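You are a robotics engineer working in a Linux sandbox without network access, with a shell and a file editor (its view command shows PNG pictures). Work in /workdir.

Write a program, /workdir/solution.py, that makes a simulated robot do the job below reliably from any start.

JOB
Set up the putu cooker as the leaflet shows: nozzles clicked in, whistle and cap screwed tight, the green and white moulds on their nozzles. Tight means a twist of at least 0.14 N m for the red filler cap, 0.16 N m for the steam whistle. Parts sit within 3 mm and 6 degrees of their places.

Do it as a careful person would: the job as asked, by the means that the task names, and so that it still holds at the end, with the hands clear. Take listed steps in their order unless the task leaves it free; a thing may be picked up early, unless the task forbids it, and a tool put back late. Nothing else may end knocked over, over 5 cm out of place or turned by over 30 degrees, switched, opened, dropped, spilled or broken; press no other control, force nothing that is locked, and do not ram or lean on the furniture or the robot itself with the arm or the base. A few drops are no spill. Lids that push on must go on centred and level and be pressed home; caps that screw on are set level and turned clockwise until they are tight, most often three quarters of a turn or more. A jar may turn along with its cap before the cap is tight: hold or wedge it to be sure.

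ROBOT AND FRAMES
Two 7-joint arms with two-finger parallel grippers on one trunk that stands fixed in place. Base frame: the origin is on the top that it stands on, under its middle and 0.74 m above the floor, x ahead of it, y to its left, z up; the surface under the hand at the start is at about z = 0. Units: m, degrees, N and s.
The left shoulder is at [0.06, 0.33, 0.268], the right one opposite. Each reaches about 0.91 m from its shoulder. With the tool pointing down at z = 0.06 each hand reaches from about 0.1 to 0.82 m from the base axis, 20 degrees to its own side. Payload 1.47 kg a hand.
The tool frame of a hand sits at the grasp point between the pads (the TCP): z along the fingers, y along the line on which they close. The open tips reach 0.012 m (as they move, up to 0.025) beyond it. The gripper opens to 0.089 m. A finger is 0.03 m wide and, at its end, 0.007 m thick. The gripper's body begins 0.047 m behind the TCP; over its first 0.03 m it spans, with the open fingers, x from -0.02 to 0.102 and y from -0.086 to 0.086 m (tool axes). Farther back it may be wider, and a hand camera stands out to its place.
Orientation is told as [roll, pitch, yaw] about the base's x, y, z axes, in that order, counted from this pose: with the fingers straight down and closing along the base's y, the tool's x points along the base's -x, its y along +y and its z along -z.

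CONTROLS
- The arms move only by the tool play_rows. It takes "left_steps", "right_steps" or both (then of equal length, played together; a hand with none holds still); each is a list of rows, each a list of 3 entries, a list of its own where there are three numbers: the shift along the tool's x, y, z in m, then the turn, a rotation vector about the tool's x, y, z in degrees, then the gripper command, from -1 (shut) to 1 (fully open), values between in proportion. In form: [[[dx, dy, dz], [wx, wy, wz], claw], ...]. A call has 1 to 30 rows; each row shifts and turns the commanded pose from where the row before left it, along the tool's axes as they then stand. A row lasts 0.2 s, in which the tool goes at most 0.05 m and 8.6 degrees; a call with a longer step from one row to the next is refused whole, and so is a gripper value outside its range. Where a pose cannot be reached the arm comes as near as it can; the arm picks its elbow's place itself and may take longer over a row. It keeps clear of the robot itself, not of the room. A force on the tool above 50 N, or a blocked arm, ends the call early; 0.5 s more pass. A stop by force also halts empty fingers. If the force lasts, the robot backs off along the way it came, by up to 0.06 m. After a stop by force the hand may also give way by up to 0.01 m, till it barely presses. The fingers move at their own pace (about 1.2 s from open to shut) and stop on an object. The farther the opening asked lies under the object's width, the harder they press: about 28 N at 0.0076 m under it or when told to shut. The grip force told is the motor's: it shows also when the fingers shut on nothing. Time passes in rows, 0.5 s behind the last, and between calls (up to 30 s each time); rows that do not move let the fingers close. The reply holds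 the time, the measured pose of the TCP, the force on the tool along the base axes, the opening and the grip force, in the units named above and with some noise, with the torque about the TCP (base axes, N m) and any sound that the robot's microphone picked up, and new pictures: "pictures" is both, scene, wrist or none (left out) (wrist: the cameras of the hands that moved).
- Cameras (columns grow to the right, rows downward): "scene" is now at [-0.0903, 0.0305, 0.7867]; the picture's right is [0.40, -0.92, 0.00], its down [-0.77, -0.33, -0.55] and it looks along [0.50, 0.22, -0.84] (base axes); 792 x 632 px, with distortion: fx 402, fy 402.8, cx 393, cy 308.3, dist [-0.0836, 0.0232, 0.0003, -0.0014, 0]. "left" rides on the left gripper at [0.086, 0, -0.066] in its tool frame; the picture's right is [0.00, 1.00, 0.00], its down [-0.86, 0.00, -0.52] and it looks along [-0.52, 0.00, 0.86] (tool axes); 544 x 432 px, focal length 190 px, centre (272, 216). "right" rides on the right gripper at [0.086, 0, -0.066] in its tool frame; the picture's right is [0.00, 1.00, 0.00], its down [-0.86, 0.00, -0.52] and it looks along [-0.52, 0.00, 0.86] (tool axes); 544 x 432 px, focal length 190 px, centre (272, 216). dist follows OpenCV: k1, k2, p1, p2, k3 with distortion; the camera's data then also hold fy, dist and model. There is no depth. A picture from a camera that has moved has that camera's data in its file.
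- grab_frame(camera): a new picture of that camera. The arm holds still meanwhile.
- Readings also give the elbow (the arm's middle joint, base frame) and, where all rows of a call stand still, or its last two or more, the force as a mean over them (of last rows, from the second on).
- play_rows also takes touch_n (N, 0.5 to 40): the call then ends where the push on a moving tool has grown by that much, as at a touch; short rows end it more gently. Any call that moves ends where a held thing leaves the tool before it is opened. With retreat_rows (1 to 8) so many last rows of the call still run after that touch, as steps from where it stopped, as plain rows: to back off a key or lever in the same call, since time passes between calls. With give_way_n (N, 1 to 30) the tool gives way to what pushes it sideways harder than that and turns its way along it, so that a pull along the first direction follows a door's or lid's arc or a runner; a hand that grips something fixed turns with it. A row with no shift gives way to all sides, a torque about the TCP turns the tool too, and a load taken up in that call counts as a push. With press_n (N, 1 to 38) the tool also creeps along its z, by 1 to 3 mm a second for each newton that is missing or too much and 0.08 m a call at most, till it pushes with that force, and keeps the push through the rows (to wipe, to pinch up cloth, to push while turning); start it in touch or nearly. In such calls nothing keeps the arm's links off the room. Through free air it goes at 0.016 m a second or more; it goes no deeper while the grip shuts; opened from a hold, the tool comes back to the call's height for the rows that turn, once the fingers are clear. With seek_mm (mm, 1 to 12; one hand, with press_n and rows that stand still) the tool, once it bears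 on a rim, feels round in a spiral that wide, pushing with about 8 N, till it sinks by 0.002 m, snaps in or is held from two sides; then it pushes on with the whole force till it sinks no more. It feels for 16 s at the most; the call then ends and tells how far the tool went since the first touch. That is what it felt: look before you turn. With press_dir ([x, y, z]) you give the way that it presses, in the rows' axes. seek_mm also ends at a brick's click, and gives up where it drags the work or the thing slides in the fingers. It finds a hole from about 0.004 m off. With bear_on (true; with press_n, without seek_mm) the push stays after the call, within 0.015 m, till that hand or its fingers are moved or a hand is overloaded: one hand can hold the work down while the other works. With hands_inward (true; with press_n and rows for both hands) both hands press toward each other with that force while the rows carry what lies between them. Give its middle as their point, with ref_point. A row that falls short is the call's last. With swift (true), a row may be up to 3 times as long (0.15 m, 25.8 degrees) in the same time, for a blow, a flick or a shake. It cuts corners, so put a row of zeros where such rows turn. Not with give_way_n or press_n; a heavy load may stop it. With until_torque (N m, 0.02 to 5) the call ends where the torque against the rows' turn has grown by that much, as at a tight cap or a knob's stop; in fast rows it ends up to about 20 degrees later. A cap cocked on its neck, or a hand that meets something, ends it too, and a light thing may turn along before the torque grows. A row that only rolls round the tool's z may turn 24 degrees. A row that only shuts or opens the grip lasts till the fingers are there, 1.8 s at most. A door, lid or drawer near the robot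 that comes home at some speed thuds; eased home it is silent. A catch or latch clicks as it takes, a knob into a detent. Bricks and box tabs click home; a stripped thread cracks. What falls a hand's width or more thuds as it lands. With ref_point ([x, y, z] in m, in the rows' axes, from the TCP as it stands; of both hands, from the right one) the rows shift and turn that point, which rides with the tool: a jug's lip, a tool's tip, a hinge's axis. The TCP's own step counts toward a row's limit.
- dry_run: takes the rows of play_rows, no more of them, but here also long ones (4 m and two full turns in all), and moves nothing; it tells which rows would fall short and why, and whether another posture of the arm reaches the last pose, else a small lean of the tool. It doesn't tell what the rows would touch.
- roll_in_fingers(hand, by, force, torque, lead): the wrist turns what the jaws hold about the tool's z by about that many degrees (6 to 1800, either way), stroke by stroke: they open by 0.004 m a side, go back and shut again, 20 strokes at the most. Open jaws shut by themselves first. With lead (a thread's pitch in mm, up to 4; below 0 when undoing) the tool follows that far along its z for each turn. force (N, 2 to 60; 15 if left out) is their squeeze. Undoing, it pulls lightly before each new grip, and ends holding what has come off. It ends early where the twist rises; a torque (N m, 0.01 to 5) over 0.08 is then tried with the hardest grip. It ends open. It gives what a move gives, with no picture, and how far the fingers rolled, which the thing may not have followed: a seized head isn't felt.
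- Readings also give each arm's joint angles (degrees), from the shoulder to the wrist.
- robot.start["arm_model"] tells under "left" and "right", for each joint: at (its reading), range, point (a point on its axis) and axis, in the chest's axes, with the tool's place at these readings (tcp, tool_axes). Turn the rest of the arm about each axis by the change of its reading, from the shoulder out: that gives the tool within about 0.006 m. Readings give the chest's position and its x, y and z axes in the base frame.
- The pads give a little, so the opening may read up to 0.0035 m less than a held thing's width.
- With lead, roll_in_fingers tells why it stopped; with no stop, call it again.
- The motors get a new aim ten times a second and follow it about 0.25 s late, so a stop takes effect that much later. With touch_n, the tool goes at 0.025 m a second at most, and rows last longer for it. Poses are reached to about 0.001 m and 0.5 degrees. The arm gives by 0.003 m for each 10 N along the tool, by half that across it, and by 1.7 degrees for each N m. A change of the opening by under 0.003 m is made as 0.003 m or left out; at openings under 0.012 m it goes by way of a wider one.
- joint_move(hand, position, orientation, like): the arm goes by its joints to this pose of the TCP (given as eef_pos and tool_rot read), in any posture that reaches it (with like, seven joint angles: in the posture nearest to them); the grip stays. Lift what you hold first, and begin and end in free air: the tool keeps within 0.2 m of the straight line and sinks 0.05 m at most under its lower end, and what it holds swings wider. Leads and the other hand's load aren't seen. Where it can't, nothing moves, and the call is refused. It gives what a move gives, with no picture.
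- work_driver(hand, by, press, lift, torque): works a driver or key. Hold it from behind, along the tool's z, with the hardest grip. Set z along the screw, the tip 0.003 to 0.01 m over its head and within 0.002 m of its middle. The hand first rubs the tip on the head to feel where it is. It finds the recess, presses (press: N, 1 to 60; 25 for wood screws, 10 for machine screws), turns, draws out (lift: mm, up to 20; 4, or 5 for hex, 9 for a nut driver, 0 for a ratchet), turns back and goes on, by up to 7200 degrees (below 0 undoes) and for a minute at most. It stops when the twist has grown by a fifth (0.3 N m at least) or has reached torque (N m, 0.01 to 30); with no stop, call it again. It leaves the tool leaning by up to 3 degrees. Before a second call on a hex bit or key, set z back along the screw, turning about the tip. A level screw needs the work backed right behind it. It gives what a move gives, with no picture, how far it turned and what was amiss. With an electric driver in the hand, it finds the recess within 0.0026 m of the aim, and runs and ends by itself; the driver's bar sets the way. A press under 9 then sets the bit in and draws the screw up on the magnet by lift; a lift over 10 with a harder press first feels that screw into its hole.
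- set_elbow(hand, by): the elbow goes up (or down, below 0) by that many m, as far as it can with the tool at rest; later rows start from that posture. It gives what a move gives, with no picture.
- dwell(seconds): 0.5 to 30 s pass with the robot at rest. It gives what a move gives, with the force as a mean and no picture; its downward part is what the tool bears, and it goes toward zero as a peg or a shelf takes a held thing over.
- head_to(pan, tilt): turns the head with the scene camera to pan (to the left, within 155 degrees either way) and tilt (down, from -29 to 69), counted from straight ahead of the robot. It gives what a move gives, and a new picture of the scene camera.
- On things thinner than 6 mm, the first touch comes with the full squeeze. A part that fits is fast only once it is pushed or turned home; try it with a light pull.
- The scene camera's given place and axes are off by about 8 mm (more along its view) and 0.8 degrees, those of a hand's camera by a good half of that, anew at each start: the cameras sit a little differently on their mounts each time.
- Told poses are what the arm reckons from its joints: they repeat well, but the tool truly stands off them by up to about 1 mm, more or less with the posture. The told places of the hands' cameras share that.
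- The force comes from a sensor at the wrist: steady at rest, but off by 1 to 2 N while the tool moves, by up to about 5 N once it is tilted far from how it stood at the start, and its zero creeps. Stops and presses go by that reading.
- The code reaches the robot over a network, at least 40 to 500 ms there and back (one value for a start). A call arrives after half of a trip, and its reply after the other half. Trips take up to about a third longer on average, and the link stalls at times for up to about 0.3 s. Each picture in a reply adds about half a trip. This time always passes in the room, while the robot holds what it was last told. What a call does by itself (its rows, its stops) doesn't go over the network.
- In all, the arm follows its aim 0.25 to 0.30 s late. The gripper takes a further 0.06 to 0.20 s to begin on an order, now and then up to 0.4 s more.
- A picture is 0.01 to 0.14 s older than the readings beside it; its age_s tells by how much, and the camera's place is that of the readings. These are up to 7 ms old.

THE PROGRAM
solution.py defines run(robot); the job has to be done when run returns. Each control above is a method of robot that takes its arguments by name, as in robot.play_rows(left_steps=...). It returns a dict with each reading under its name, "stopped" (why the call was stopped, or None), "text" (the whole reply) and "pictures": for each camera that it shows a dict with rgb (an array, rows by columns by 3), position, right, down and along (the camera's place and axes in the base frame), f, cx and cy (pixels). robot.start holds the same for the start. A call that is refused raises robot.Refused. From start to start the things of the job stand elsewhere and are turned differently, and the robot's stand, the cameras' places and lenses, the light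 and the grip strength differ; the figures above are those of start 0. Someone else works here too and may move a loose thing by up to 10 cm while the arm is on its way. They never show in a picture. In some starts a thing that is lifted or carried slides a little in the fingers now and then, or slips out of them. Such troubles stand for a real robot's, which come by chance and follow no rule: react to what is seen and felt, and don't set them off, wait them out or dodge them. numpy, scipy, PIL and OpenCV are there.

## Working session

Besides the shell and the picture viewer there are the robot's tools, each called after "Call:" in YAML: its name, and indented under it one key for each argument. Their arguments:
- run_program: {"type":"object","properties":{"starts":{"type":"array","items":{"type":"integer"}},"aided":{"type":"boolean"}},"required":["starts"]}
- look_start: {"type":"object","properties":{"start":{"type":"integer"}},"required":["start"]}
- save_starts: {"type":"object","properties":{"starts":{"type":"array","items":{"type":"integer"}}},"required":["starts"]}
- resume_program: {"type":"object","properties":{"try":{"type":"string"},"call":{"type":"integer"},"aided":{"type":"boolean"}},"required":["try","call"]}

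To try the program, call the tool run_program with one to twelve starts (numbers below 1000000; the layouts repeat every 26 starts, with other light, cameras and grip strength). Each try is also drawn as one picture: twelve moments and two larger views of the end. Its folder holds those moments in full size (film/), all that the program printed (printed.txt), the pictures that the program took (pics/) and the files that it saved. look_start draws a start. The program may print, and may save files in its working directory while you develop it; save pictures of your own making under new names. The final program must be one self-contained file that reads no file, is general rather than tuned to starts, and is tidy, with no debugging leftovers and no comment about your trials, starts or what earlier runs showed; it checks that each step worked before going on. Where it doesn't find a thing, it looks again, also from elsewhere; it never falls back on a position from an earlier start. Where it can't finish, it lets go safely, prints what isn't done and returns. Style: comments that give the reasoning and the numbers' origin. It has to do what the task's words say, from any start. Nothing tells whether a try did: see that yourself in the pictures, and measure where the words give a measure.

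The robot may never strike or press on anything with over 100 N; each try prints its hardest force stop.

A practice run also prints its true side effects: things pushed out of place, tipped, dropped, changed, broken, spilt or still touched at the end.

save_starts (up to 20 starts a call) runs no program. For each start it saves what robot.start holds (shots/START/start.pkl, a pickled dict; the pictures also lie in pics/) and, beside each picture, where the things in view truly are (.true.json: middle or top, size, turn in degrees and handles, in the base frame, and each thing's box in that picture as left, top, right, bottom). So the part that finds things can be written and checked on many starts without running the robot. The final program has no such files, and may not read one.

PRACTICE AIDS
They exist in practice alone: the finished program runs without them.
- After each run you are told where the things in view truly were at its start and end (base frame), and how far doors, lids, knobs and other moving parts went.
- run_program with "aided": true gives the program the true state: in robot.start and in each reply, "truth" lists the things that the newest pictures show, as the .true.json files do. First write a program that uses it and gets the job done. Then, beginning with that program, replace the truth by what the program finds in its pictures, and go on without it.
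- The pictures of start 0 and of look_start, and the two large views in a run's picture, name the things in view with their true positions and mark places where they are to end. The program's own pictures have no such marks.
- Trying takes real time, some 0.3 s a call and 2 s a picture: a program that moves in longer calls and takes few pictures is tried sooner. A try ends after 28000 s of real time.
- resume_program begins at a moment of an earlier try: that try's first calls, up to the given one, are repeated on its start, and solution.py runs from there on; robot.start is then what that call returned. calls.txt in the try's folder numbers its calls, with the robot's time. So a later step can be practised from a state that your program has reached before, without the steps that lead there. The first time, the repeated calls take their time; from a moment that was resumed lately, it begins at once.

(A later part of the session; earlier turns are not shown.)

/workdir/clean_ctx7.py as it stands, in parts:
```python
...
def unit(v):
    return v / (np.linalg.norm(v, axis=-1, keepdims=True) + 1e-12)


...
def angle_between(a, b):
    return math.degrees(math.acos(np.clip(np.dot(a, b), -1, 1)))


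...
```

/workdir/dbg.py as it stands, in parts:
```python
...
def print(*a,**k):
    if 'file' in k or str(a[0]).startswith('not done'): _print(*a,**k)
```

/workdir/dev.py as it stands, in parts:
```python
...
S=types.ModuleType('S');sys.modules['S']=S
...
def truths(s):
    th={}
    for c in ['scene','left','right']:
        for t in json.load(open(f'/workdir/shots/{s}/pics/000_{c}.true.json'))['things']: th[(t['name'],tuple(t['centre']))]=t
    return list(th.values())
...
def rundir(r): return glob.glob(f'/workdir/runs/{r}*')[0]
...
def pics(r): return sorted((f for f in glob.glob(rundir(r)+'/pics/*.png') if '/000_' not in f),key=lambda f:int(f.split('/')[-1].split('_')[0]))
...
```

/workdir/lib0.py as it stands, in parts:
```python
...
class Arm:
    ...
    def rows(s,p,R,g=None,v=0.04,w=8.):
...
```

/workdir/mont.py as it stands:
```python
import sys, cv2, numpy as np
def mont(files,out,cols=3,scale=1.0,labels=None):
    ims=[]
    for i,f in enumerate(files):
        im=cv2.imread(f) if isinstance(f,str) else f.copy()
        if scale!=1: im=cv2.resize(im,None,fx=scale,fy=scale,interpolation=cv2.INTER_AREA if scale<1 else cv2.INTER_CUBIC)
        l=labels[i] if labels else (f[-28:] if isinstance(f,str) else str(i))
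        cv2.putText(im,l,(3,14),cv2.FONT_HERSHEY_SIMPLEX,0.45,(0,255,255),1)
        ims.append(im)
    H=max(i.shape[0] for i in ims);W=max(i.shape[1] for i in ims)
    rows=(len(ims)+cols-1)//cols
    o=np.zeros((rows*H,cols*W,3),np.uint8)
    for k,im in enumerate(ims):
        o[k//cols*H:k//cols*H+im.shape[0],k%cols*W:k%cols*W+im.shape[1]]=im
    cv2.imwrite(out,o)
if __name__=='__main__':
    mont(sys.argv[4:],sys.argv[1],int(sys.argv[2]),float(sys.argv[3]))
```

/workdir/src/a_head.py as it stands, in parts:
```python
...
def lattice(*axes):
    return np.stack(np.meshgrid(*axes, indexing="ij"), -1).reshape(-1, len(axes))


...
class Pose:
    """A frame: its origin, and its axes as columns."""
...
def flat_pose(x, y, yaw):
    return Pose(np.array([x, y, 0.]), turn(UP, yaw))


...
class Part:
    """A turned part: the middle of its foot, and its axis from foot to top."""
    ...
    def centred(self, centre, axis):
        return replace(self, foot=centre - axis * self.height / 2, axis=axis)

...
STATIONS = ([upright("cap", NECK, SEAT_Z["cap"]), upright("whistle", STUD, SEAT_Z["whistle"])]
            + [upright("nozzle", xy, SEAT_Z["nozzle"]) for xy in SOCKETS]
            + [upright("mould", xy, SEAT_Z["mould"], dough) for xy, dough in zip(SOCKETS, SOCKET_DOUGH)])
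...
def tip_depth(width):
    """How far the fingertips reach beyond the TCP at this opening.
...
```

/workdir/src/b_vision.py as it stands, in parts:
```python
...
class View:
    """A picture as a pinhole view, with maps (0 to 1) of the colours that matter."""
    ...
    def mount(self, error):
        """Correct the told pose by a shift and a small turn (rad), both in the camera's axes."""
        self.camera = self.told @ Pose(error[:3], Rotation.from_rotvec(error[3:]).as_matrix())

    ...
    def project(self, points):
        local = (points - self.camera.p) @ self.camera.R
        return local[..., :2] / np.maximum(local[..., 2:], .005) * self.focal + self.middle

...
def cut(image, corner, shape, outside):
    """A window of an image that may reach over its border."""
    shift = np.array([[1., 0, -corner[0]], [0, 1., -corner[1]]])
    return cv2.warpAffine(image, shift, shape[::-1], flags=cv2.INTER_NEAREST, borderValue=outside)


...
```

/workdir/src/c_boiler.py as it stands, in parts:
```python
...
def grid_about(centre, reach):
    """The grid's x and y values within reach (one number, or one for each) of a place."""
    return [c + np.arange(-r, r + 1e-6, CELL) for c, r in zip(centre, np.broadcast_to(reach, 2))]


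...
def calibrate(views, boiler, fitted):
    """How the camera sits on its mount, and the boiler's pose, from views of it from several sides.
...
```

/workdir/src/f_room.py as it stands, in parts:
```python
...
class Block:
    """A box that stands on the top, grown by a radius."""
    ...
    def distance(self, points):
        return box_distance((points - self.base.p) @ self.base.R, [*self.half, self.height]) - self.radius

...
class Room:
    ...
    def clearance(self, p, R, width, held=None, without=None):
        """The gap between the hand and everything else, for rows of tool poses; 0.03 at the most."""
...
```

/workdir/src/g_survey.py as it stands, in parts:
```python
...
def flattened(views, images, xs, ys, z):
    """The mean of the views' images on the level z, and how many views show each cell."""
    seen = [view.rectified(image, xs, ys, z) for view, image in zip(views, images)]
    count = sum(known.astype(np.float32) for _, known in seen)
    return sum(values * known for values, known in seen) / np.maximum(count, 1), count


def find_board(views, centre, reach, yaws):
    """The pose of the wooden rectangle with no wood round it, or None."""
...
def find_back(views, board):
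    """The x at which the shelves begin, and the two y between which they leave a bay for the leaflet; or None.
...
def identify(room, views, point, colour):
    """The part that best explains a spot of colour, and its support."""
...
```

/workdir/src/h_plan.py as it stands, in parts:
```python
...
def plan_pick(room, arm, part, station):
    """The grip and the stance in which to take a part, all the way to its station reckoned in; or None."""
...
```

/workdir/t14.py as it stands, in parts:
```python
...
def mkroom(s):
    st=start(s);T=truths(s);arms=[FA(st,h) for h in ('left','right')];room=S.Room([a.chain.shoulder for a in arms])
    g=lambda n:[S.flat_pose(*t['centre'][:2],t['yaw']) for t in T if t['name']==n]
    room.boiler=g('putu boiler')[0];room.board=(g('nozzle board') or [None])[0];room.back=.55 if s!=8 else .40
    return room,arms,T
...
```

Call:
run_program:
  starts: [16,17,18,19,20,21,22,23,24,25]

```text
start 16: the program ran to its end; ended at 1571 s after 770 calls; force stops 0; side effects: none; picture: runs/035_start16/film.png
truly, at the start (base frame, m): putu boiler middle [0.368, 0.061, 0.052], turned -2.0 degrees; bamboo mould of green dough middle [0.391, -0.179, 0.042], turned -110.0 degrees; bamboo mould of white dough middle [0.466, -0.207, 0.042], turned -110.0 degrees; bamboo mould of white dough middle [0.439, -0.282, 0.042], turned -110.0 degrees; bamboo mould of green dough middle [0.364, -0.254, 0.042], turned -110.0 degrees; steam nozzle middle [0.519, 0.161, 0.015], turned -102.0 degrees; steam nozzle middle [0.311, 0.24, 0.027], turned -173.0 degrees; steam nozzle middle [0.408, 0.332, 0.029], turned -122.0 degrees; steam nozzle middle [0.336, 0.435, 0.029], turned 171.0 degrees; red filler cap middle [0.236,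 0.435, 0.019], turned 178.0 degrees; steam whistle middle [0.182, 0.373, 0.021], turned -159.0 degrees; packed snack box middle [0.651, 0.3, 0.229], turned -90.0 degrees; packed snack box middle [0.661, 0.298, 0.174], turned -92.0 degrees; nozzle board middle [0.315, 0.312, 0.012], turned -93.0 degrees; leaflet middle [0.654, -0.132, 0.133], turned -89.0 degrees; packed snack box middle [0.654, 0.496, 0.174], turned -87.0 degrees
truly, at the end (base frame, m): putu boiler middle [0.368, 0.062, 0.052], turned -1.0 degrees; bamboo mould of green dough middle [0.369, 0.101, 0.14], turned -125.0 degrees; bamboo mould of white dough middle [0.297, 0.103, 0.14], turned 10.0 degrees; bamboo mould of white dough middle [0.439, -0.282, 0.042], turned -110.0 degrees; bamboo mould of green dough middle [0.296, 0.023, 0.14], turned 115.0 degrees; steam nozzle middle [0.519, 0.161, 0.015], turned -102.0 degrees; steam nozzle middle [0.296, 0.103, 0.106], turned 47.0 degrees; steam nozzle middle [0.368, 0.102, 0.106], turned -77.0 degrees; steam nozzle middle [0.295, 0.023, 0.106], turned 20.0 degrees; red filler cap middle [0.439, 0.018, 0.094], turned 58.0 degrees; steam whistle middle [0.441, 0.105, 0.121], turned 112.0 degrees; red checked towel middle [0.101, -0.631, 0.023], its own corners [[0.197, -0.578, 0.01], [0.129, -0.656, 0.001], [0.009, -0.72, 0.001], [0.134, -0.578, 0.02]], 20% lying open
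nozzle: there is no way to get at it
nozzle: there is no way to get at it
nozzle: there is no way to get at it
nozzle: it doesn't stay in sight
nozzle: there is no way to get at it
nozzle: there is no way to get at it
nozzle: there is no way to get at it
nozzle: there is no way to get at it
nozzle: there is no way to get at it
nozzle: there is no way to get at it
nozzle: there is no way to get at it
nozzle: there is no way to get at it
not done: the nozzle at [ 0.   -0.04] from the boiler's middle
not done: the white mould at [ 0.   -0.04] from the boiler's middle

start 17: the program ran to its end; ended at 1235 s after 548 calls; force stops 0; side effects: none; picture: runs/035_start17/film.png
truly, at the start (base frame, m): putu boiler middle [0.356, 0.081, 0.052], turned -88.0 degrees; bamboo mould of green dough middle [0.401, -0.119, 0.042], turned -94.0 degrees; bamboo mould of white dough middle [0.481, -0.124, 0.042], turned -94.0 degrees; bamboo mould of white dough middle [0.476, -0.204, 0.042], turned -94.0 degrees; bamboo mould of green dough middle [0.396, -0.199, 0.042], turned -94.0 degrees; steam nozzle middle [0.19, 0.33, 0.029], turned -95.0 degrees; steam nozzle middle [0.247, 0.299, 0.029], turned -32.0 degrees; steam nozzle middle [0.378, 0.399, 0.029], turned 114.0 degrees; steam nozzle middle [0.346, 0.277, 0.029], turned -118.0 degrees; red filler cap middle [0.256, 0.472, 0.019], turned -151.0 degrees; steam whistle middle [0.357, 0.47, 0.021], turned 179.0 degrees; packed snack box middle [0.651, 0.35, 0.229], turned -90.0 degrees; leaflet middle [0.643, -0.06, 0.133], turned -90.0 degrees; packed snack box middle [0.661, 0.348, 0.174], turned -92.0 degrees; nozzle board middle [0.335, 0.373, 0.012], turned -94.0 degrees; mould tray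 middle [0.438, -0.161, 0.007], turned -94.0 degrees
truly, at the end (base frame, m): putu boiler middle [0.356, 0.082, 0.052], turned -88.0 degrees; bamboo mould of green dough middle [0.397, 0.083, 0.14], turned -124.0 degrees; bamboo mould of white dough middle [0.394, 0.154, 0.14], turned -4.0 degrees; bamboo mould of white dough middle [0.317, 0.08, 0.14], turned 132.0 degrees; bamboo mould of green dough middle [0.314, 0.153, 0.14], turned 41.0 degrees; steam nozzle middle [0.313, 0.152, 0.106], turned -138.0 degrees; steam nozzle middle [0.396, 0.083, 0.106], turned 59.0 degrees; steam nozzle middle [0.316, 0.08, 0.106], turned -68.0 degrees; steam nozzle middle [0.393, 0.155, 0.106], turned 46.0 degrees; red filler cap middle [0.317, 0.008, 0.094], turned -15.0 degrees; steam whistle middle [0.403, 0.011, 0.121], turned -68.0 degrees; red checked towel middle [0.101, -0.582, 0.023], its own corners [[0.197, -0.528, 0.01], [0.129, -0.606, 0.001], [0.009, -0.67, 0.001], [0.134, -0.528, 0.02]], 20% lying open

start 18: the program ran to its end; ended at 1406 s after 601 calls; force stops 0; side effects: none; picture: runs/035_start18/film.png
truly, at the start (base frame, m): putu boiler middle [0.372, 0.034, 0.052], turned -89.0 degrees; bamboo mould of green dough middle [0.39, -0.204, 0.042], turned -84.0 degrees; bamboo mould of white dough middle [0.47, -0.196, 0.042], turned -84.0 degrees; bamboo mould of white dough middle [0.478, -0.275, 0.042], turned -84.0 degrees; bamboo mould of green dough middle [0.399, -0.284, 0.042], turned -84.0 degrees; steam nozzle middle [0.351, 0.261, 0.029], turned 78.0 degrees; steam nozzle middle [0.209, 0.352, 0.029], turned -115.0 degrees; steam nozzle middle [0.214, 0.23, 0.029], turned -176.0 degrees; steam nozzle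 middle [0.429, 0.406, 0.029], turned -120.0 degrees; red filler cap middle [0.21, 0.423, 0.019], turned 11.0 degrees; steam whistle middle [0.404, 0.2, 0.018], turned 20.0 degrees; mould tray middle [0.434, -0.24, 0.007], turned -84.0 degrees; leaflet middle [0.643, -0.11, 0.133], turned -90.0 degrees; packed snack box middle [0.651, 0.3, 0.229], turned -90.0 degrees; nozzle board middle [0.335, 0.325, 0.012], turned -90.0 degrees; packed snack box middle [0.661, 0.298, 0.174], turned -92.0 degrees
truly, at the end (base frame, m): putu boiler middle [0.371, 0.034, 0.052], turned -90.0 degrees; bamboo mould of green dough middle [0.411, 0.035, 0.14], turned 137.0 degrees; bamboo mould of white dough middle [0.412, 0.106, 0.14], turned -23.0 degrees; bamboo mould of white dough middle [0.331, 0.035, 0.14], turned 56.0 degrees; bamboo mould of green dough middle [0.332, 0.106, 0.14], turned 29.0 degrees; steam nozzle middle [0.411, 0.106, 0.106], turned 4.0 degrees; steam nozzle middle [0.331, 0.106, 0.106], turned -41.0 degrees; steam nozzle middle [0.411, 0.034, 0.106], turned -26.0 degrees; steam nozzle middle [0.331, 0.034, 0.106], turned 135.0 degrees; red filler cap middle [0.329, -0.038, 0.094], turned -139.0 degrees; steam whistle middle [0.416, -0.038, 0.121], turned -2.0 degrees; red checked towel middle [0.101, -0.632, 0.023], its own corners [[0.197, -0.578, 0.01], [0.129, -0.656, 0.001], [0.009, -0.72, 0.001], [0.134, -0.578, 0.02]], 20% lying open
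green mould: it slipped out of the fingers

start 19: the program ran to its end; ended at 1336 s after 585 calls; force stops 0; side effects: none; picture: runs/035_start19/film.png
truly, at the start (base frame, m): putu boiler middle [0.33, 0.035, 0.052], turned -89.0 degrees; bamboo mould of green dough middle [0.394, -0.166, 0.042], turned -100.0 degrees; bamboo mould of white dough middle [0.472, -0.18, 0.042], turned -100.0 degrees; bamboo mould of white dough middle [0.458, -0.259, 0.042], turned -100.0 degrees; bamboo mould of green dough middle [0.38, -0.245, 0.042], turned -100.0 degrees; steam nozzle middle [0.466, 0.335, 0.029], turned -81.0 degrees; steam nozzle middle [0.183, 0.352, 0.019], turned -125.0 degrees; steam nozzle middle [0.334, 0.462, 0.019], turned -27.0 degrees; steam nozzle middle [0.459, 0.272, 0.029], turned -4.0 degrees; red filler cap middle [0.42, 0.212, 0.019], turned 156.0 degrees; steam whistle middle [0.206, 0.41, 0.021], turned 171.0 degrees; leaflet middle [0.647, -0.052, 0.133], turned -92.0 degrees; mould tray middle [0.426, -0.213, 0.007], turned -100.0 degrees
truly, at the end (base frame, m): putu boiler middle [0.33, 0.035, 0.052], turned -89.0 degrees; bamboo mould of green dough middle [0.371, 0.037, 0.14], turned 141.0 degrees; bamboo mould of white dough middle [0.368, 0.109, 0.141], turned -26.0 degrees; bamboo mould of white dough middle [0.291, 0.035, 0.14], turned 124.0 degrees; bamboo mould of green dough middle [0.288, 0.107, 0.14], turned 35.0 degrees; steam nozzle middle [0.37, 0.036, 0.106], turned -128.0 degrees; steam nozzle middle [0.288, 0.106, 0.106], turned 25.0 degrees; steam nozzle middle [0.29, 0.034, 0.106], turned 153.0 degrees; steam nozzle middle [0.368, 0.108, 0.106], turned -36.0 degrees; red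 filler cap middle [0.29, -0.038, 0.094], turned -51.0 degrees; steam whistle middle [0.377, -0.036, 0.121], turned -111.0 degrees; red checked towel middle [0.101, -0.632, 0.023], its own corners [[0.197, -0.578, 0.01], [0.129, -0.656, 0.001], [0.009, -0.72, 0.001], [0.134, -0.578, 0.02]], 20% lying open

start 20: the program ran to its end; ended at 1532 s after 747 calls; force stops 0; side effects: none; picture: runs/035_start20/film.png
truly, at the start (base frame, m): putu boiler middle [0.343, 0.035, 0.052], turned -87.0 degrees; bamboo mould of green dough middle [0.393, -0.189, 0.042], turned -86.0 degrees; bamboo mould of white dough middle [0.473, -0.183, 0.042], turned -86.0 degrees; bamboo mould of white dough middle [0.479, -0.262, 0.042], turned -86.0 degrees; bamboo mould of green dough middle [0.399, -0.268, 0.042], turned -86.0 degrees; steam nozzle middle [0.348, 0.427, 0.029], turned 69.0 degrees; steam nozzle middle [0.219, 0.259, 0.027], turned -43.0 degrees; steam nozzle middle [0.195, 0.333, 0.029], turned -157.0 degrees; steam nozzle middle [0.266, 0.397, 0.027], turned -101.0 degrees; red filler cap middle [0.355, 0.223, 0.019], turned -107.0 degrees; steam whistle middle [0.43, 0.238, 0.021], turned -31.0 degrees; packed snack box middle [0.651, 0.3, 0.229], turned -90.0 degrees; packed snack box middle [0.661, 0.298, 0.174], turned -92.0 degrees; nozzle board middle [0.335, 0.325, 0.012], turned -90.0 degrees; leaflet middle [0.643, -0.093, 0.133], turned -91.0 degrees; mould tray middle [0.436, -0.226, 0.007], turned -86.0 degrees
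truly, at the end (base frame, m): putu boiler middle [0.343, 0.035, 0.052], turned -87.0 degrees; bamboo mould of green dough middle [0.383, 0.038, 0.14], turned 169.0 degrees; bamboo mould of white dough middle [0.304, 0.034, 0.14], turned 122.0 degrees; bamboo mould of white dough middle [0.38, 0.109, 0.14], turned -11.0 degrees; bamboo mould of green dough middle [0.3, 0.106, 0.14], turned 50.0 degrees; steam nozzle middle [0.303, 0.033, 0.106], turned -41.0 degrees; steam nozzle middle [0.38, 0.109, 0.106], turned 28.0 degrees; steam nozzle middle [0.383, 0.037, 0.106], turned -51.0 degrees; steam nozzle middle [0.3, 0.105, 0.106], turned -48.0 degrees; red filler cap middle [0.305, -0.039, 0.094], turned 27.0 degrees; steam whistle middle [0.392, -0.035, 0.121], turned 66.0 degrees; red checked towel middle [0.101, -0.631, 0.023], its own corners [[0.197, -0.578, 0.01], [0.129, -0.656, 0.001], [0.009, -0.72, 0.001], [0.134, -0.578, 0.02]], 20% lying open
whistle: the arm was stopped on its way: stopped (left hand): the held thing left the tool; the commanded pose is now the measured one
whistle: it slipped out of the fingers
nozzle: the arm was stopped on its way: stopped (left hand): the held thing left the tool; the commanded pose is now the measured one
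white mould: it slipped out of the fingers
white mould: there is no way to get at it

start 21: the program ran to its end; ended at 1371 s after 586 calls; force stops 0; side effects: none; picture: runs/035_start21/film.png
truly, at the start (base frame, m): putu boiler middle [0.345, 0.031, 0.052], turned 13.0 degrees; bamboo mould of green dough middle [0.386, -0.145, 0.042], turned -92.0 degrees; bamboo mould of white dough middle [0.466, -0.149, 0.042], turned -92.0 degrees; bamboo mould of white dough middle [0.463, -0.228, 0.042], turned -92.0 degrees; bamboo mould of green dough middle [0.383, -0.225, 0.042], turned -92.0 degrees; steam nozzle middle [0.393, 0.22, 0.029], turned 137.0 degrees; steam nozzle middle [0.294, 0.265, 0.029], turned -29.0 degrees; steam nozzle middle [0.292, 0.2, 0.029], turned 5.0 degrees; steam nozzle middle [0.354, 0.43, 0.029], turned 47.0 degrees; red filler cap middle [0.447, 0.318, 0.019], turned -95.0 degrees; steam whistle middle [0.461, 0.184, 0.016], turned -90.0 degrees; mould tray middle [0.425, -0.187, 0.007], turned -92.0 degrees; leaflet middle [0.646, -0.135, 0.133], turned -93.0 degrees; packed snack box middle [0.651, 0.3, 0.229], turned -90.0 degrees; nozzle board middle [0.339, 0.314, 0.012], turned -90.0 degrees; packed snack box middle [0.661, 0.298, 0.174], turned -92.0 degrees
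truly, at the end (base frame, m): putu boiler middle [0.345, 0.031, 0.052], turned 13.0 degrees; bamboo mould of green dough middle [0.337, 0.07, 0.14], turned -107.0 degrees; bamboo mould of white dough middle [0.267, 0.053, 0.14], turned 28.0 degrees; bamboo mould of white dough middle [0.355, -0.008, 0.14], turned 148.0 degrees; bamboo mould of green dough middle [0.285, -0.024, 0.14], turned 148.0 degrees; steam nozzle middle [0.336, 0.07, 0.106], turned -148.0 degrees; steam nozzle middle [0.284, -0.025, 0.106], turned -178.0 degrees; steam nozzle middle [0.266, 0.053, 0.106], turned -85.0 degrees; steam nozzle middle [0.354, -0.008, 0.106], turned -29.0 degrees; red filler cap middle [0.425, 0.006, 0.094], turned 150.0 degrees; steam whistle middle [0.405, 0.091, 0.121], turned 93.0 degrees; red checked towel middle [0.101, -0.632, 0.023], its own corners [[0.197, -0.578, 0.01], [0.129, -0.656, 0.001], [0.009, -0.72, 0.001], [0.134, -0.578, 0.02]], 20% lying open

start 22: the program ran to its end; ended at 1367 s after 549 calls; force stops 0; side effects: none; picture: runs/035_start22/film.png
truly, at the start (base frame, m): putu boiler middle [0.373, 0.134, 0.052], turned -171.0 degrees; bamboo mould of green dough middle [0.367, -0.089, 0.042], turned -77.0 degrees; bamboo mould of white dough middle [0.445, -0.071, 0.042], turned -77.0 degrees; bamboo mould of white dough middle [0.463, -0.149, 0.042], turned -77.0 degrees; bamboo mould of green dough middle [0.385, -0.167, 0.042], turned -77.0 degrees; steam nozzle middle [0.26, 0.543, 0.029], turned 114.0 degrees; steam nozzle middle [0.407, 0.471, 0.029], turned 158.0 degrees; steam nozzle middle [0.394, 0.326, 0.029], turned 39.0 degrees; steam nozzle middle [0.326, 0.325, 0.029], turned -131.0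 degrees; red filler cap middle [0.226, 0.335, 0.019], turned -139.0 degrees; steam whistle middle [0.427, 0.553, 0.016], turned 98.0 degrees; packed snack box middle [0.651, 0.4, 0.229], turned -90.0 degrees; packed snack box middle [0.661, 0.398, 0.174], turned -92.0 degrees; packed snack box middle [0.655, 0.596, 0.174], turned -87.0 degrees; leaflet middle [0.646, 0.035, 0.133], turned -90.0 degrees; nozzle board middle [0.351, 0.424, 0.012], turned -95.0 degrees
truly, at the end (base frame, m): putu boiler middle [0.372, 0.134, 0.052], turned -171.0 degrees; bamboo mould of green dough middle [0.379, 0.094, 0.14], turned 73.0 degrees; bamboo mould of white dough middle [0.451, 0.105, 0.14], turned -62.0 degrees; bamboo mould of white dough middle [0.367, 0.173, 0.14], turned -17.0 degrees; bamboo mould of green dough middle [0.439, 0.184, 0.14], turned -32.0 degrees; steam nozzle middle [0.366, 0.174, 0.106], turned -141.0 degrees; steam nozzle middle [0.438, 0.185, 0.106], turned -21.0 degrees; steam nozzle middle [0.45, 0.105, 0.106], turned 9.0 degrees; steam nozzle middle [0.379, 0.095, 0.106], turned 91.0 degrees; red filler cap middle [0.295, 0.165, 0.094], turned 126.0 degrees; steam whistle middle [0.308, 0.079, 0.121], turned -123.0 degrees; red checked towel middle [0.101, -0.532, 0.023], its own corners [[0.197, -0.478, 0.01], [0.129, -0.556, 0.001], [0.009, -0.62, 0.001], [0.134, -0.478, 0.02]], 20% lying open
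nozzle: the arm was stopped on its way: stopped (left hand): the held thing left the tool; the commanded pose is now the measured one

start 23: the program ran to its end; ended at 1310 s after 577 calls; force stops 1, the hardest at 50 N; side effects: none; picture: runs/035_start23/film.png
truly, at the start (base frame, m): putu boiler middle [0.345, 0.04, 0.052], turned -90.0 degrees; bamboo mould of green dough middle [0.392, -0.18, 0.042], turned -85.0 degrees; bamboo mould of white dough middle [0.472, -0.172, 0.042], turned -85.0 degrees; bamboo mould of white dough middle [0.479, -0.252, 0.042], turned -85.0 degrees; bamboo mould of green dough middle [0.399, -0.259, 0.042], turned -85.0 degrees; steam nozzle middle [0.218, 0.244, 0.029], turned -39.0 degrees; steam nozzle middle [0.467, 0.27, 0.029], turned -5.0 degrees; steam nozzle middle [0.39, 0.375, 0.029], turned -155.0 degrees; steam nozzle middle [0.2, 0.367, 0.029], turned 108.0 degrees; red filler cap middle [0.244, 0.433, 0.019], turned 36.0 degrees; steam whistle middle [0.408, 0.239, 0.021], turned 43.0 degrees; packed snack box middle [0.651, 0.3, 0.229], turned -90.0 degrees; packed snack box middle [0.661, 0.298, 0.174], turned -92.0 degrees; nozzle board middle [0.342, 0.348, 0.012], turned -88.0 degrees; mould tray middle [0.435, -0.216, 0.007], turned -85.0 degrees; leaflet middle [0.643, -0.11, 0.133], turned -90.0 degrees
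truly, at the end (base frame, m): putu boiler middle [0.345, 0.039, 0.052], turned -90.0 degrees; bamboo mould of green dough middle [0.385, 0.039, 0.14], turned 155.0 degrees; bamboo mould of white dough middle [0.385, 0.111, 0.14], turned -9.0 degrees; bamboo mould of white dough middle [0.304, 0.04, 0.14], turned 51.0 degrees; bamboo mould of green dough middle [0.305, 0.112, 0.14], turned 51.0 degrees; steam nozzle middle [0.385, 0.111, 0.106], turned -161.0 degrees; steam nozzle middle [0.385, 0.039, 0.106], turned -36.0 degrees; steam nozzle middle [0.305, 0.111, 0.106], turned -66.0 degrees; steam nozzle middle [0.305, 0.039, 0.106], turned -134.0 degrees; red filler cap middle [0.302, -0.033, 0.094], turned 37.0 degrees; steam whistle middle [0.389, -0.033, 0.121], turned 66.0 degrees; red checked towel middle [0.101, -0.632, 0.023], its own corners [[0.197, -0.578, 0.01], [0.129, -0.656, 0.001], [0.009, -0.72, 0.001], [0.134, -0.578, 0.02]], 20% lying open

start 24: the program ran to its end; ended at 1329 s after 551 calls; force stops 0; side effects: none; picture: runs/035_start24/film.png
truly, at the start (base frame, m): putu boiler middle [0.321, 0.154, 0.052], turned 168.0 degrees; bamboo mould of green dough middle [0.376, -0.099, 0.042], turned -82.0 degrees; bamboo mould of white dough middle [0.455, -0.088, 0.042], turned -82.0 degrees; bamboo mould of white dough middle [0.467, -0.167, 0.042], turned -82.0 degrees; bamboo mould of green dough middle [0.388, -0.178, 0.042], turned -82.0 degrees; steam nozzle middle [0.404, 0.325, 0.029], turned 38.0 degrees; steam nozzle middle [0.272, 0.537, 0.029], turned -91.0 degrees; steam nozzle middle [0.343, 0.513, 0.029], turned -84.0 degrees; steam nozzle middle [0.349, 0.421, 0.029], turned -54.0 degrees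; red filler cap middle [0.485, 0.503, 0.019], turned -146.0 degrees; steam whistle middle [0.414, 0.563, 0.016], turned 29.0 degrees; packed snack box middle [0.651, 0.4, 0.229], turned -90.0 degrees; packed snack box middle [0.661, 0.398, 0.174], turned -92.0 degrees; packed snack box middle [0.655, 0.596, 0.174], turned -87.0 degrees; nozzle board middle [0.346, 0.422, 0.012], turned -87.0 degrees; leaflet middle [0.638, -0.053, 0.133], turned -91.0 degrees
truly, at the end (base frame, m): putu boiler middle [0.32, 0.154, 0.052], turned 168.0 degrees; bamboo mould of green dough middle [0.311, 0.114, 0.14], turned 129.0 degrees; bamboo mould of white dough middle [0.381, 0.099, 0.14], turned 174.0 degrees; bamboo mould of white dough middle [0.327, 0.193, 0.14], turned 38.0 degrees; bamboo mould of green dough middle [0.399, 0.177, 0.14], turned -51.0 degrees; steam nozzle middle [0.382, 0.1, 0.106], turned -142.0 degrees; steam nozzle middle [0.328, 0.193, 0.106], turned -15.0 degrees; steam nozzle middle [0.398, 0.178, 0.106], turned -114.0 degrees; steam nozzle middle [0.311, 0.114, 0.106], turned 82.0 degrees; red filler cap middle [0.258, 0.209, 0.094], turned 172.0 degrees; steam whistle middle [0.24, 0.124, 0.121], turned -158.0 degrees; red checked towel middle [0.101, -0.532, 0.023], its own corners [[0.197, -0.478, 0.01], [0.129, -0.556, 0.001], [0.009, -0.62, 0.001], [0.134, -0.478, 0.02]], 20% lying open

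start 25: the program ran to its end; ended at 1284 s after 608 calls; force stops 0; side effects: none; picture: runs/035_start25/film.png
truly, at the start (base frame, m): putu boiler middle [0.343, 0.034, 0.052], turned -89.0 degrees; bamboo mould of green dough middle [0.384, -0.193, 0.042], turned -81.0 degrees; bamboo mould of white dough middle [0.464, -0.181, 0.042], turned -81.0 degrees; bamboo mould of white dough middle [0.476, -0.26, 0.042], turned -81.0 degrees; bamboo mould of green dough middle [0.397, -0.272, 0.042], turned -81.0 degrees; steam nozzle middle [0.252, 0.458, 0.019], turned -91.0 degrees; steam nozzle middle [0.273, 0.211, 0.029], turned 165.0 degrees; steam nozzle middle [0.473, 0.376, 0.029], turned 168.0 degrees; steam nozzle middle [0.217, 0.38, 0.029], turned 138.0 degrees; red filler cap middle [0.329, 0.315, 0.019], turned -163.0 degrees; steam whistle middle [0.436, 0.252, 0.021], turned 124.0 degrees; packed snack box middle [0.651, 0.3, 0.229], turned -90.0 degrees; nozzle board middle [0.336, 0.325, 0.012], turned -90.0 degrees; packed snack box middle [0.661, 0.298, 0.174], turned -92.0 degrees; leaflet middle [0.649, -0.122, 0.133], turned -88.0 degrees; mould tray middle [0.43, -0.226, 0.007], turned -81.0 degrees
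truly, at the end (base frame, m): putu boiler middle [0.341, 0.034, 0.052], turned -90.0 degrees; bamboo mould of green dough middle [0.381, 0.035, 0.14], turned 144.0 degrees; bamboo mould of white dough middle [0.382, 0.107, 0.14], turned 25.0 degrees; bamboo mould of white dough middle [0.302, 0.035, 0.14], turned 144.0 degrees; bamboo mould of green dough middle [0.302, 0.107, 0.14], turned 54.0 degrees; steam nozzle middle [0.301, 0.106, 0.106], turned -31.0 degrees; steam nozzle middle [0.381, 0.106, 0.106], turned -45.0 degrees; steam nozzle middle [0.381, 0.034, 0.106], turned 123.0 degrees; steam nozzle middle [0.301, 0.034, 0.106], turned 102.0 degrees; red filler cap middle [0.299, -0.038, 0.094], turned -165.0 degrees; steam whistle middle [0.386, -0.038, 0.121], turned -70.0 degrees; red checked towel middle [0.101, -0.631, 0.023], its own corners [[0.197, -0.578, 0.01], [0.129, -0.656, 0.001], [0.009, -0.72, 0.001], [0.134, -0.578, 0.02]], 20% lying open
```

```bash
cd /workdir && cat > t40.py <<'E'
from dev import *
P=np.array([.519,.161,.015]);c=[]
for f in pics('035_start16'):
    j=json.load(open(f[:-4]+'.json'));t=P-j['position']
    if S.angle_between(S.unit(t),j['along'])<20 and np.linalg.norm(t)<.33: c.append((f,S.unit(t)))
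ch=[c[0]]
while len(ch)<4: ch.append(max(c,key=lambda e:min(np.linalg.norm(e[1]-o[1]) for o in ch)))
ims=[cv2.imread(f) for f,_ in ch];print(len(c),[f[-14:] for f,_ in ch])
cv2.imwrite('m.png',np.vstack([np.hstack(ims[:2]),np.hstack(ims[2:])]))
E
python3 t40.py
```

```text
57 ['s/209_left.png', 's/569_left.png', 's/503_left.png', 's/544_left.png']
```

View /workdir/m.png

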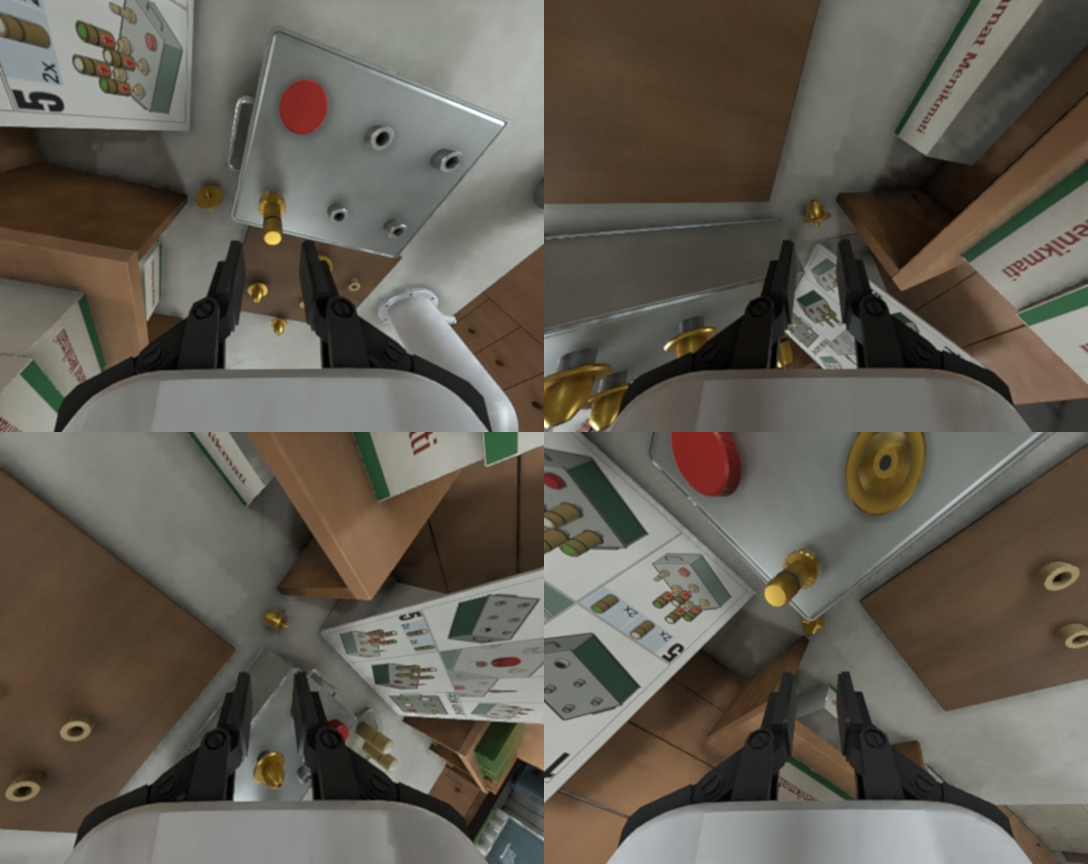

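Call:
save_starts:
  starts: [16]

```text
shots/16: start.pkl, pics/000_scene.true.json, pics/000_right.true.json, pics/000_left.true.json
```

```bash
cd /workdir && cat > t41.py <<'E'
from t14 import *
def pview(f):
    j=json.load(open(f[:-4]+'.json'));j['rgb']=cv2.imread(f)[:,:,::-1]
    C=np.column_stack([j['right'],j['down'],j['along']]);R=Rot.from_matrix(C@np.array([[0,1,0],[-.857,0,-.515],[-.515,0,.857]])).as_matrix()
    return S.View(j,np.zeros(6),S.Pose(np.array(j['position'])-R@S.HAND_CAMERA,R),.027)
def room16():
    room,arms,T=mkroom(16);room.boiler=S.flat_pose(.368,.062,-1.5);room.board=S.flat_pose(.315,.312,-93)
    views=[pview(f) for f in pics('035_start16')[:4]]
    room.board=S.find_board(views,room.board.p,.05,[85,87,89]);room.back,room.bay=S.find_back(views,room.board)
    room.fitted=list(S.STATIONS[:5]);room.doubt=.3
    room.parked=[S.Block(S.flat_pose(*arms[1].chain.shoulder[:2],0),(0,0),.6,.13)]
    return room,arms
if __name__=='__main__':
    room,arms=room16();print(room.back,room.bay,room.board.p)
    d=rundir('035_start16')
    views=[pview(f'{d}/pics/{k}_left.png') for k in (209,569,503)]
    part,sc=S.identify(room,views,np.array([.519,.161,.015]),'yellow');print(part.kind,part.centre,part.axis,part.tilt,sc)
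    print([t for t in truths(16) if 'nozzle' in t['name'] and t['centre'][0]>.5])
    pickle.dump((room.back,room.bay,room.board.p,room.board.R,part.axis),open('data/r16.pkl','wb'))
E
python3 t41.py
```

```text
0.5429972590695091 [-0.3521  0.1199] [0.317  0.3119 0.    ]
nozzle [0.5184 0.1626 0.0152] [-0.2646  0.8043 -0.5321] 122.14765920568244 0.4663553555617943
[{'name': 'steam nozzle', 'centre': [0.519, 0.161, 0.015], 'size': [0.04, 0.04, 0.037], 'yaw': -102.0, 'tilt': 124, 'foot_top_z': [-0.015, 0.046], 'box': [355, 201, 370, 210]}]
```

```bash
cd /workdir && cat > t42.py <<'E'
from t14 import *
def room16():
    room,arms,T=mkroom(16);room.boiler=S.flat_pose(.368,.062,-1.5)
    room.back,room.bay,p,R,axis=pickle.load(open('data/r16.pkl','rb'));room.board=S.Pose(p,R)
    room.fitted=list(S.STATIONS[:5]);room.doubt=.3
    room.parked=[S.Block(S.flat_pose(*arms[1].chain.shoulder[:2],0),(0,0),.6,.13)]
    part=S.Part('nozzle',np.zeros(3),S.UP).centred(np.array([.519,.161,.0155]),axis);room.loose=[part]
    return room,arms,part
if __name__=='__main__':
    room,arms,part=room16();arm=arms[0];b0=room.back
    for back in (b0,b0+.005,b0+.01,b0+.015):
      for n in (5,0):
        room.back=back;room.fitted=list(S.STATIONS[:n])
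        print(round(back,3),n,[f(room,arm,part) is not None for f in (lambda *a:S.plan_pick(*a,S.STATIONS[5]),S.plan_rough_pick,S.plan_push)])
    room.back=b0;room.fitted=list(S.STATIONS[:5])
    R=Rot.random(60000,random_state=0).as_matrix();R=R[R[:,2,2]<-.1]
    for w in (.052,.035,.012):
        p=part.centre-R[:,:,2]*(S.tip_depth(w)-.002)
        g=room.clearance(p,R,w,without=part);o=np.argsort(-g)[:5];print(w,(g>.0015).sum(),len(g))
        for k in o: print('  ',g[k].round(4),'z',R[k][:,2].round(2),'x',R[k][:,0].round(2),'y',R[k][:,1].round(2))
E
time python3 t42.py
```

```text
0.543 5 [False, False, False]
0.543 0 [False, False, False]
0.548 5 [False, False, False]
0.548 0 [False, False, False]
0.553 5 [False, False, False]
0.553 0 [False, False, False]
0.558 5 [False, False, False]
0.558 0 [False, False, False]
0.052 0 27095
   -0.0003 z [ 0.16 -0.3  -0.94] x [-0.99 -0.04 -0.15] y [ 0.    0.95 -0.3 ]
   -0.0003 z [ 0.28 -0.23 -0.93] x [-0.96  0.01 -0.29] y [ 0.08  0.97 -0.22]
   -0.0016 z [ 0.24 -0.29 -0.93] x [-0.96  0.1  -0.28] y [ 0.17  0.95 -0.25]
   -0.0023 z [ 0.17 -0.37 -0.91] x [-0.99 -0.06 -0.16] y [ 0.    0.93 -0.38]
   -0.0024 z [ 0.24 -0.35 -0.91] x [-0.97 -0.03 -0.25] y [ 0.06  0.94 -0.34]
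0.035 0 27095
   0.0009 z [ 0.17 -0.37 -0.91] x [-0.99 -0.06 -0.16] y [ 0.    0.93 -0.38]
   0.0006 z [ 0.24 -0.35 -0.91] x [-0.97 -0.03 -0.25] y [ 0.06  0.94 -0.34]
   0.0 z [ 0.16 -0.3  -0.94] x [-0.99 -0.04 -0.15] y [ 0.    0.95 -0.3 ]
   -0.0001 z [ 0.28 -0.36 -0.89] x [-0.95  0.01 -0.31] y [ 0.12  0.93 -0.33]
   -0.0003 z [ 0.28 -0.23 -0.93] x [-0.96  0.01 -0.29] y [ 0.08  0.97 -0.22]
0.012 8 27095
   0.0038 z [ 0.22 -0.43 -0.87] x [-0.98 -0.11 -0.19] y [-0.02  0.9  -0.44]
   0.0027 z [ 0.22 -0.53 -0.82] x [-0.97 -0.16 -0.16] y [-0.05  0.83 -0.55]
   0.0021 z [ 0.26 -0.5  -0.83] x [-0.97 -0.09 -0.25] y [ 0.05  0.86 -0.5 ]
   0.0019 z [ 0.29 -0.5  -0.82] x [-0.96 -0.18 -0.23] y [-0.03  0.85 -0.53]
   0.0017 z [ 0.17 -0.37 -0.91] x [-0.99 -0.06 -0.16] y [ 0.    0.93 -0.38]
real	1m8.524s
user	1m4.685s
sys	0m4.795s
```

```bash
cd /workdir && cat > t43.py <<'E'
from t41 import *
d=rundir('035_start16')
F=pics('035_start16')
cal=S.calibrate([pview(f) for f in F[4:9]],S.flat_pose(.368,.061,-2),[]);m=cal[0];print(m,cal[1].p)
V=[pview(f'{d}/pics/{k}_left.png') for k in (209,569,503)]
for v in V: v.mount(m)
def tri(uv):
    r=S.least_squares(lambda x:np.concatenate([v.project(x)-u for v,u in zip(V,uv)]),[.55,.16,.05]);return r.x,np.abs(r.fun).max().round(1)
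print('foot',tri([(187,195),(294,194),(277,156)]))
print('top',tri([(135,262),(354,287),(359,167)]))
print([(t['centre'],t['size'],t['yaw']) for t in truths(16) if 'snack' in t['name']])
ims=[]
for v in V:
    im=cv2.resize(bgr(v),None,fx=3,fy=3,interpolation=cv2.INTER_CUBIC)
    for x,col in ((.543,(0,0,255)),(.56,(0,255,0))):
        P=np.array([[x,.16,0],[x,.16,.145],[x,.3,.145]]);cv2.polylines(im,[(v.project(P)*3+1).astype(np.int32)],False,col,1)
    c=(v.project(np.array([.55,.17,.08]))*3).astype(int);ims.append(S.cut(im,c-220,(440,440),0))
cv2.imwrite('m.png',np.hstack(ims))
E
python3 t43.py
```

```text
[ 0.0005  0.0001 -0.0056 -0.0019  0.0036  0.002 ] [0.3681 0.0613 0.    ]
foot (array([ 0.56  ,  0.1792, -0.0053]), np.float64(1.0))
top (array([0.5514, 0.1758, 0.1416]), np.float64(1.7))
[([0.651, 0.3, 0.229], [0.16, 0.12, 0.055], -90.0), ([0.661, 0.298, 0.174], [0.16, 0.12, 0.055], -92.0), ([0.654, 0.496, 0.174], [0.16, 0.12, 0.055], -87.0)]
```

View /workdir/m.png

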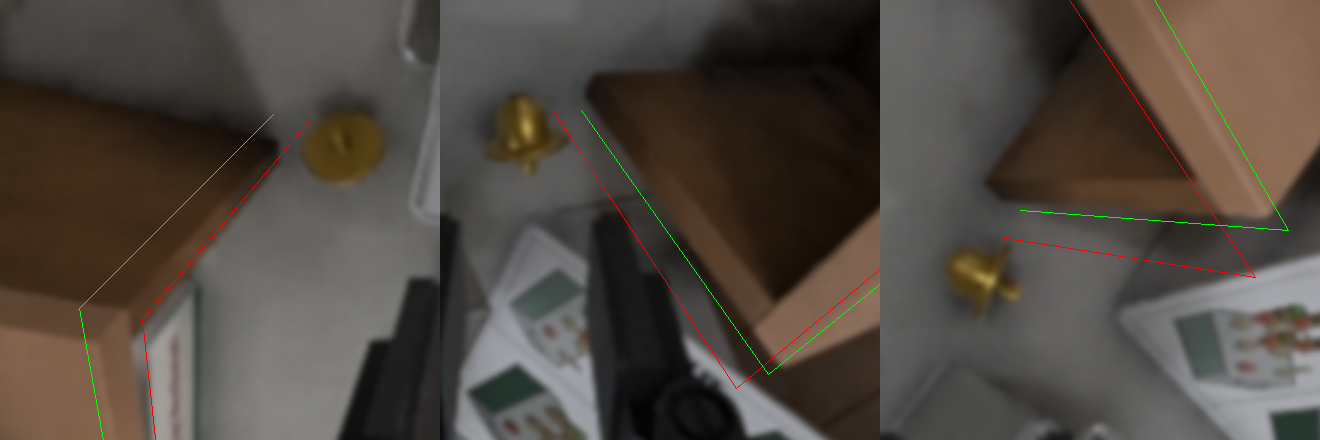

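```bash
cd /workdir && cat > t44.py <<'E'
from t41 import *
B={16:(.368,.061,-2,.3),17:(.356,.081,-88,.35),18:(.372,.034,-89,.3),19:(.33,.035,-89,.3),20:(.343,.035,-87,.3),21:(.345,.031,13,.3),22:(.373,.134,-171,.4),23:(.345,.04,-90,.3),24:(.321,.154,168,.4),25:(.343,.034,-89,.3)}
import os
M=pickle.load(open('data/m35.pkl','rb')) if os.path.exists('data/m35.pkl') else {}
ims=[]
for s,b in B.items():
    F=pics(f'035_start{s}');views=[pview(f) for f in F[:4]]
    if s not in M: M[s]=(S.calibrate([pview(f) for f in F[4:9]],S.flat_pose(*b[:3]),[])[0],S.find_board(views,np.array([.34,b[3],0]),.08,range(80,100,3)))
    m,board=M[s];board=board if isinstance(board,S.Pose) else S.Pose(*board);M[s]=(m,(board.p,board.R))
    r0=S.find_back(views,board)
    for v in views: v.mount(m)
    xs, ys = S.grid_about(board.p + [.35, -.3, 0], (.2, .6))
    wood,c=S.flattened(views,[v.wood for v in views],xs,ys,0)
    off=S.Block(board,S.BOARD_HALF,S.BOARD_Z).distance(S.lattice(xs,ys,[0])).reshape(wood.shape)>.025
    out=[]
    for th in (.45,.6,.8):
        solid=cv2.morphologyEx(((wood>th)&off).astype(np.uint8),cv2.MORPH_OPEN,np.ones((5,5),np.uint8));rows=np.flatnonzero(solid.any(1))
        feet=np.repeat(ys[solid[rows[0]:rows[0]+20].any(0)],2);k=np.diff(feet).argmax()
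        out.append(np.r_[xs[rows[0]],feet[k:k+2]-b[3]].round(3))
    print(s,np.r_[r0[0],r0[1]-b[3]].round(3),*out)
pickle.dump(M,open('data/m35.pkl','wb'))
E
time python3 t44.py
```

```text
16 [ 0.542 -0.654 -0.18 ] [ 0.554 -0.694 -0.14 ] [ 0.554 -0.694 -0.128] [ 0.556 -0.698  0.122]
17 [ 0.552 -0.048 -0.054] [0.56  0.128 0.2  ] [ 0.562 -0.116  0.2  ] [ 0.564 -0.118  0.202]
18 [ 0.532 -0.662 -0.17 ] [ 0.548 -0.698 -0.132] [ 0.548 -0.698 -0.13 ] [ 0.552 -0.7   -0.13 ]
19 [0.54  0.116 0.086] [0.558 0.058 0.128] [0.56  0.06  0.208] [0.562 0.028 0.21 ]
20 [ 0.546 -0.652 -0.196] [ 0.558 -0.694 -0.156] [ 0.558 -0.694 -0.154] [ 0.56  -0.696 -0.132]
21 [ 0.548 -0.664 -0.164] [ 0.558 -0.7   -0.132] [ 0.558 -0.7   -0.13 ] [ 0.562 -0.734 -0.128]
22 [ 0.546 -0.103 -0.181] [ 0.558 -0.147 -0.145] [ 0.562 -0.115 -0.017] [0.564 0.165 0.167]
23 [ 0.546 -0.652 -0.25 ] [ 0.56  -0.692 -0.132] [ 0.56  -0.694 -0.13 ] [ 0.562 -0.696 -0.13 ]
24 [ 0.544 -0.034 -0.108] [ 0.56  -0.066 -0.056] [ 0.562 -0.086 -0.008] [ 0.562 -0.118  0.196]
25 [ 0.544 -0.658 -0.18 ] [ 0.552 -0.694 -0.14 ] [ 0.556 -0.694 -0.126] [ 0.556 -0.696  0.208]
real	0m10.064s
user	0m11.922s
sys	0m0.168s
```

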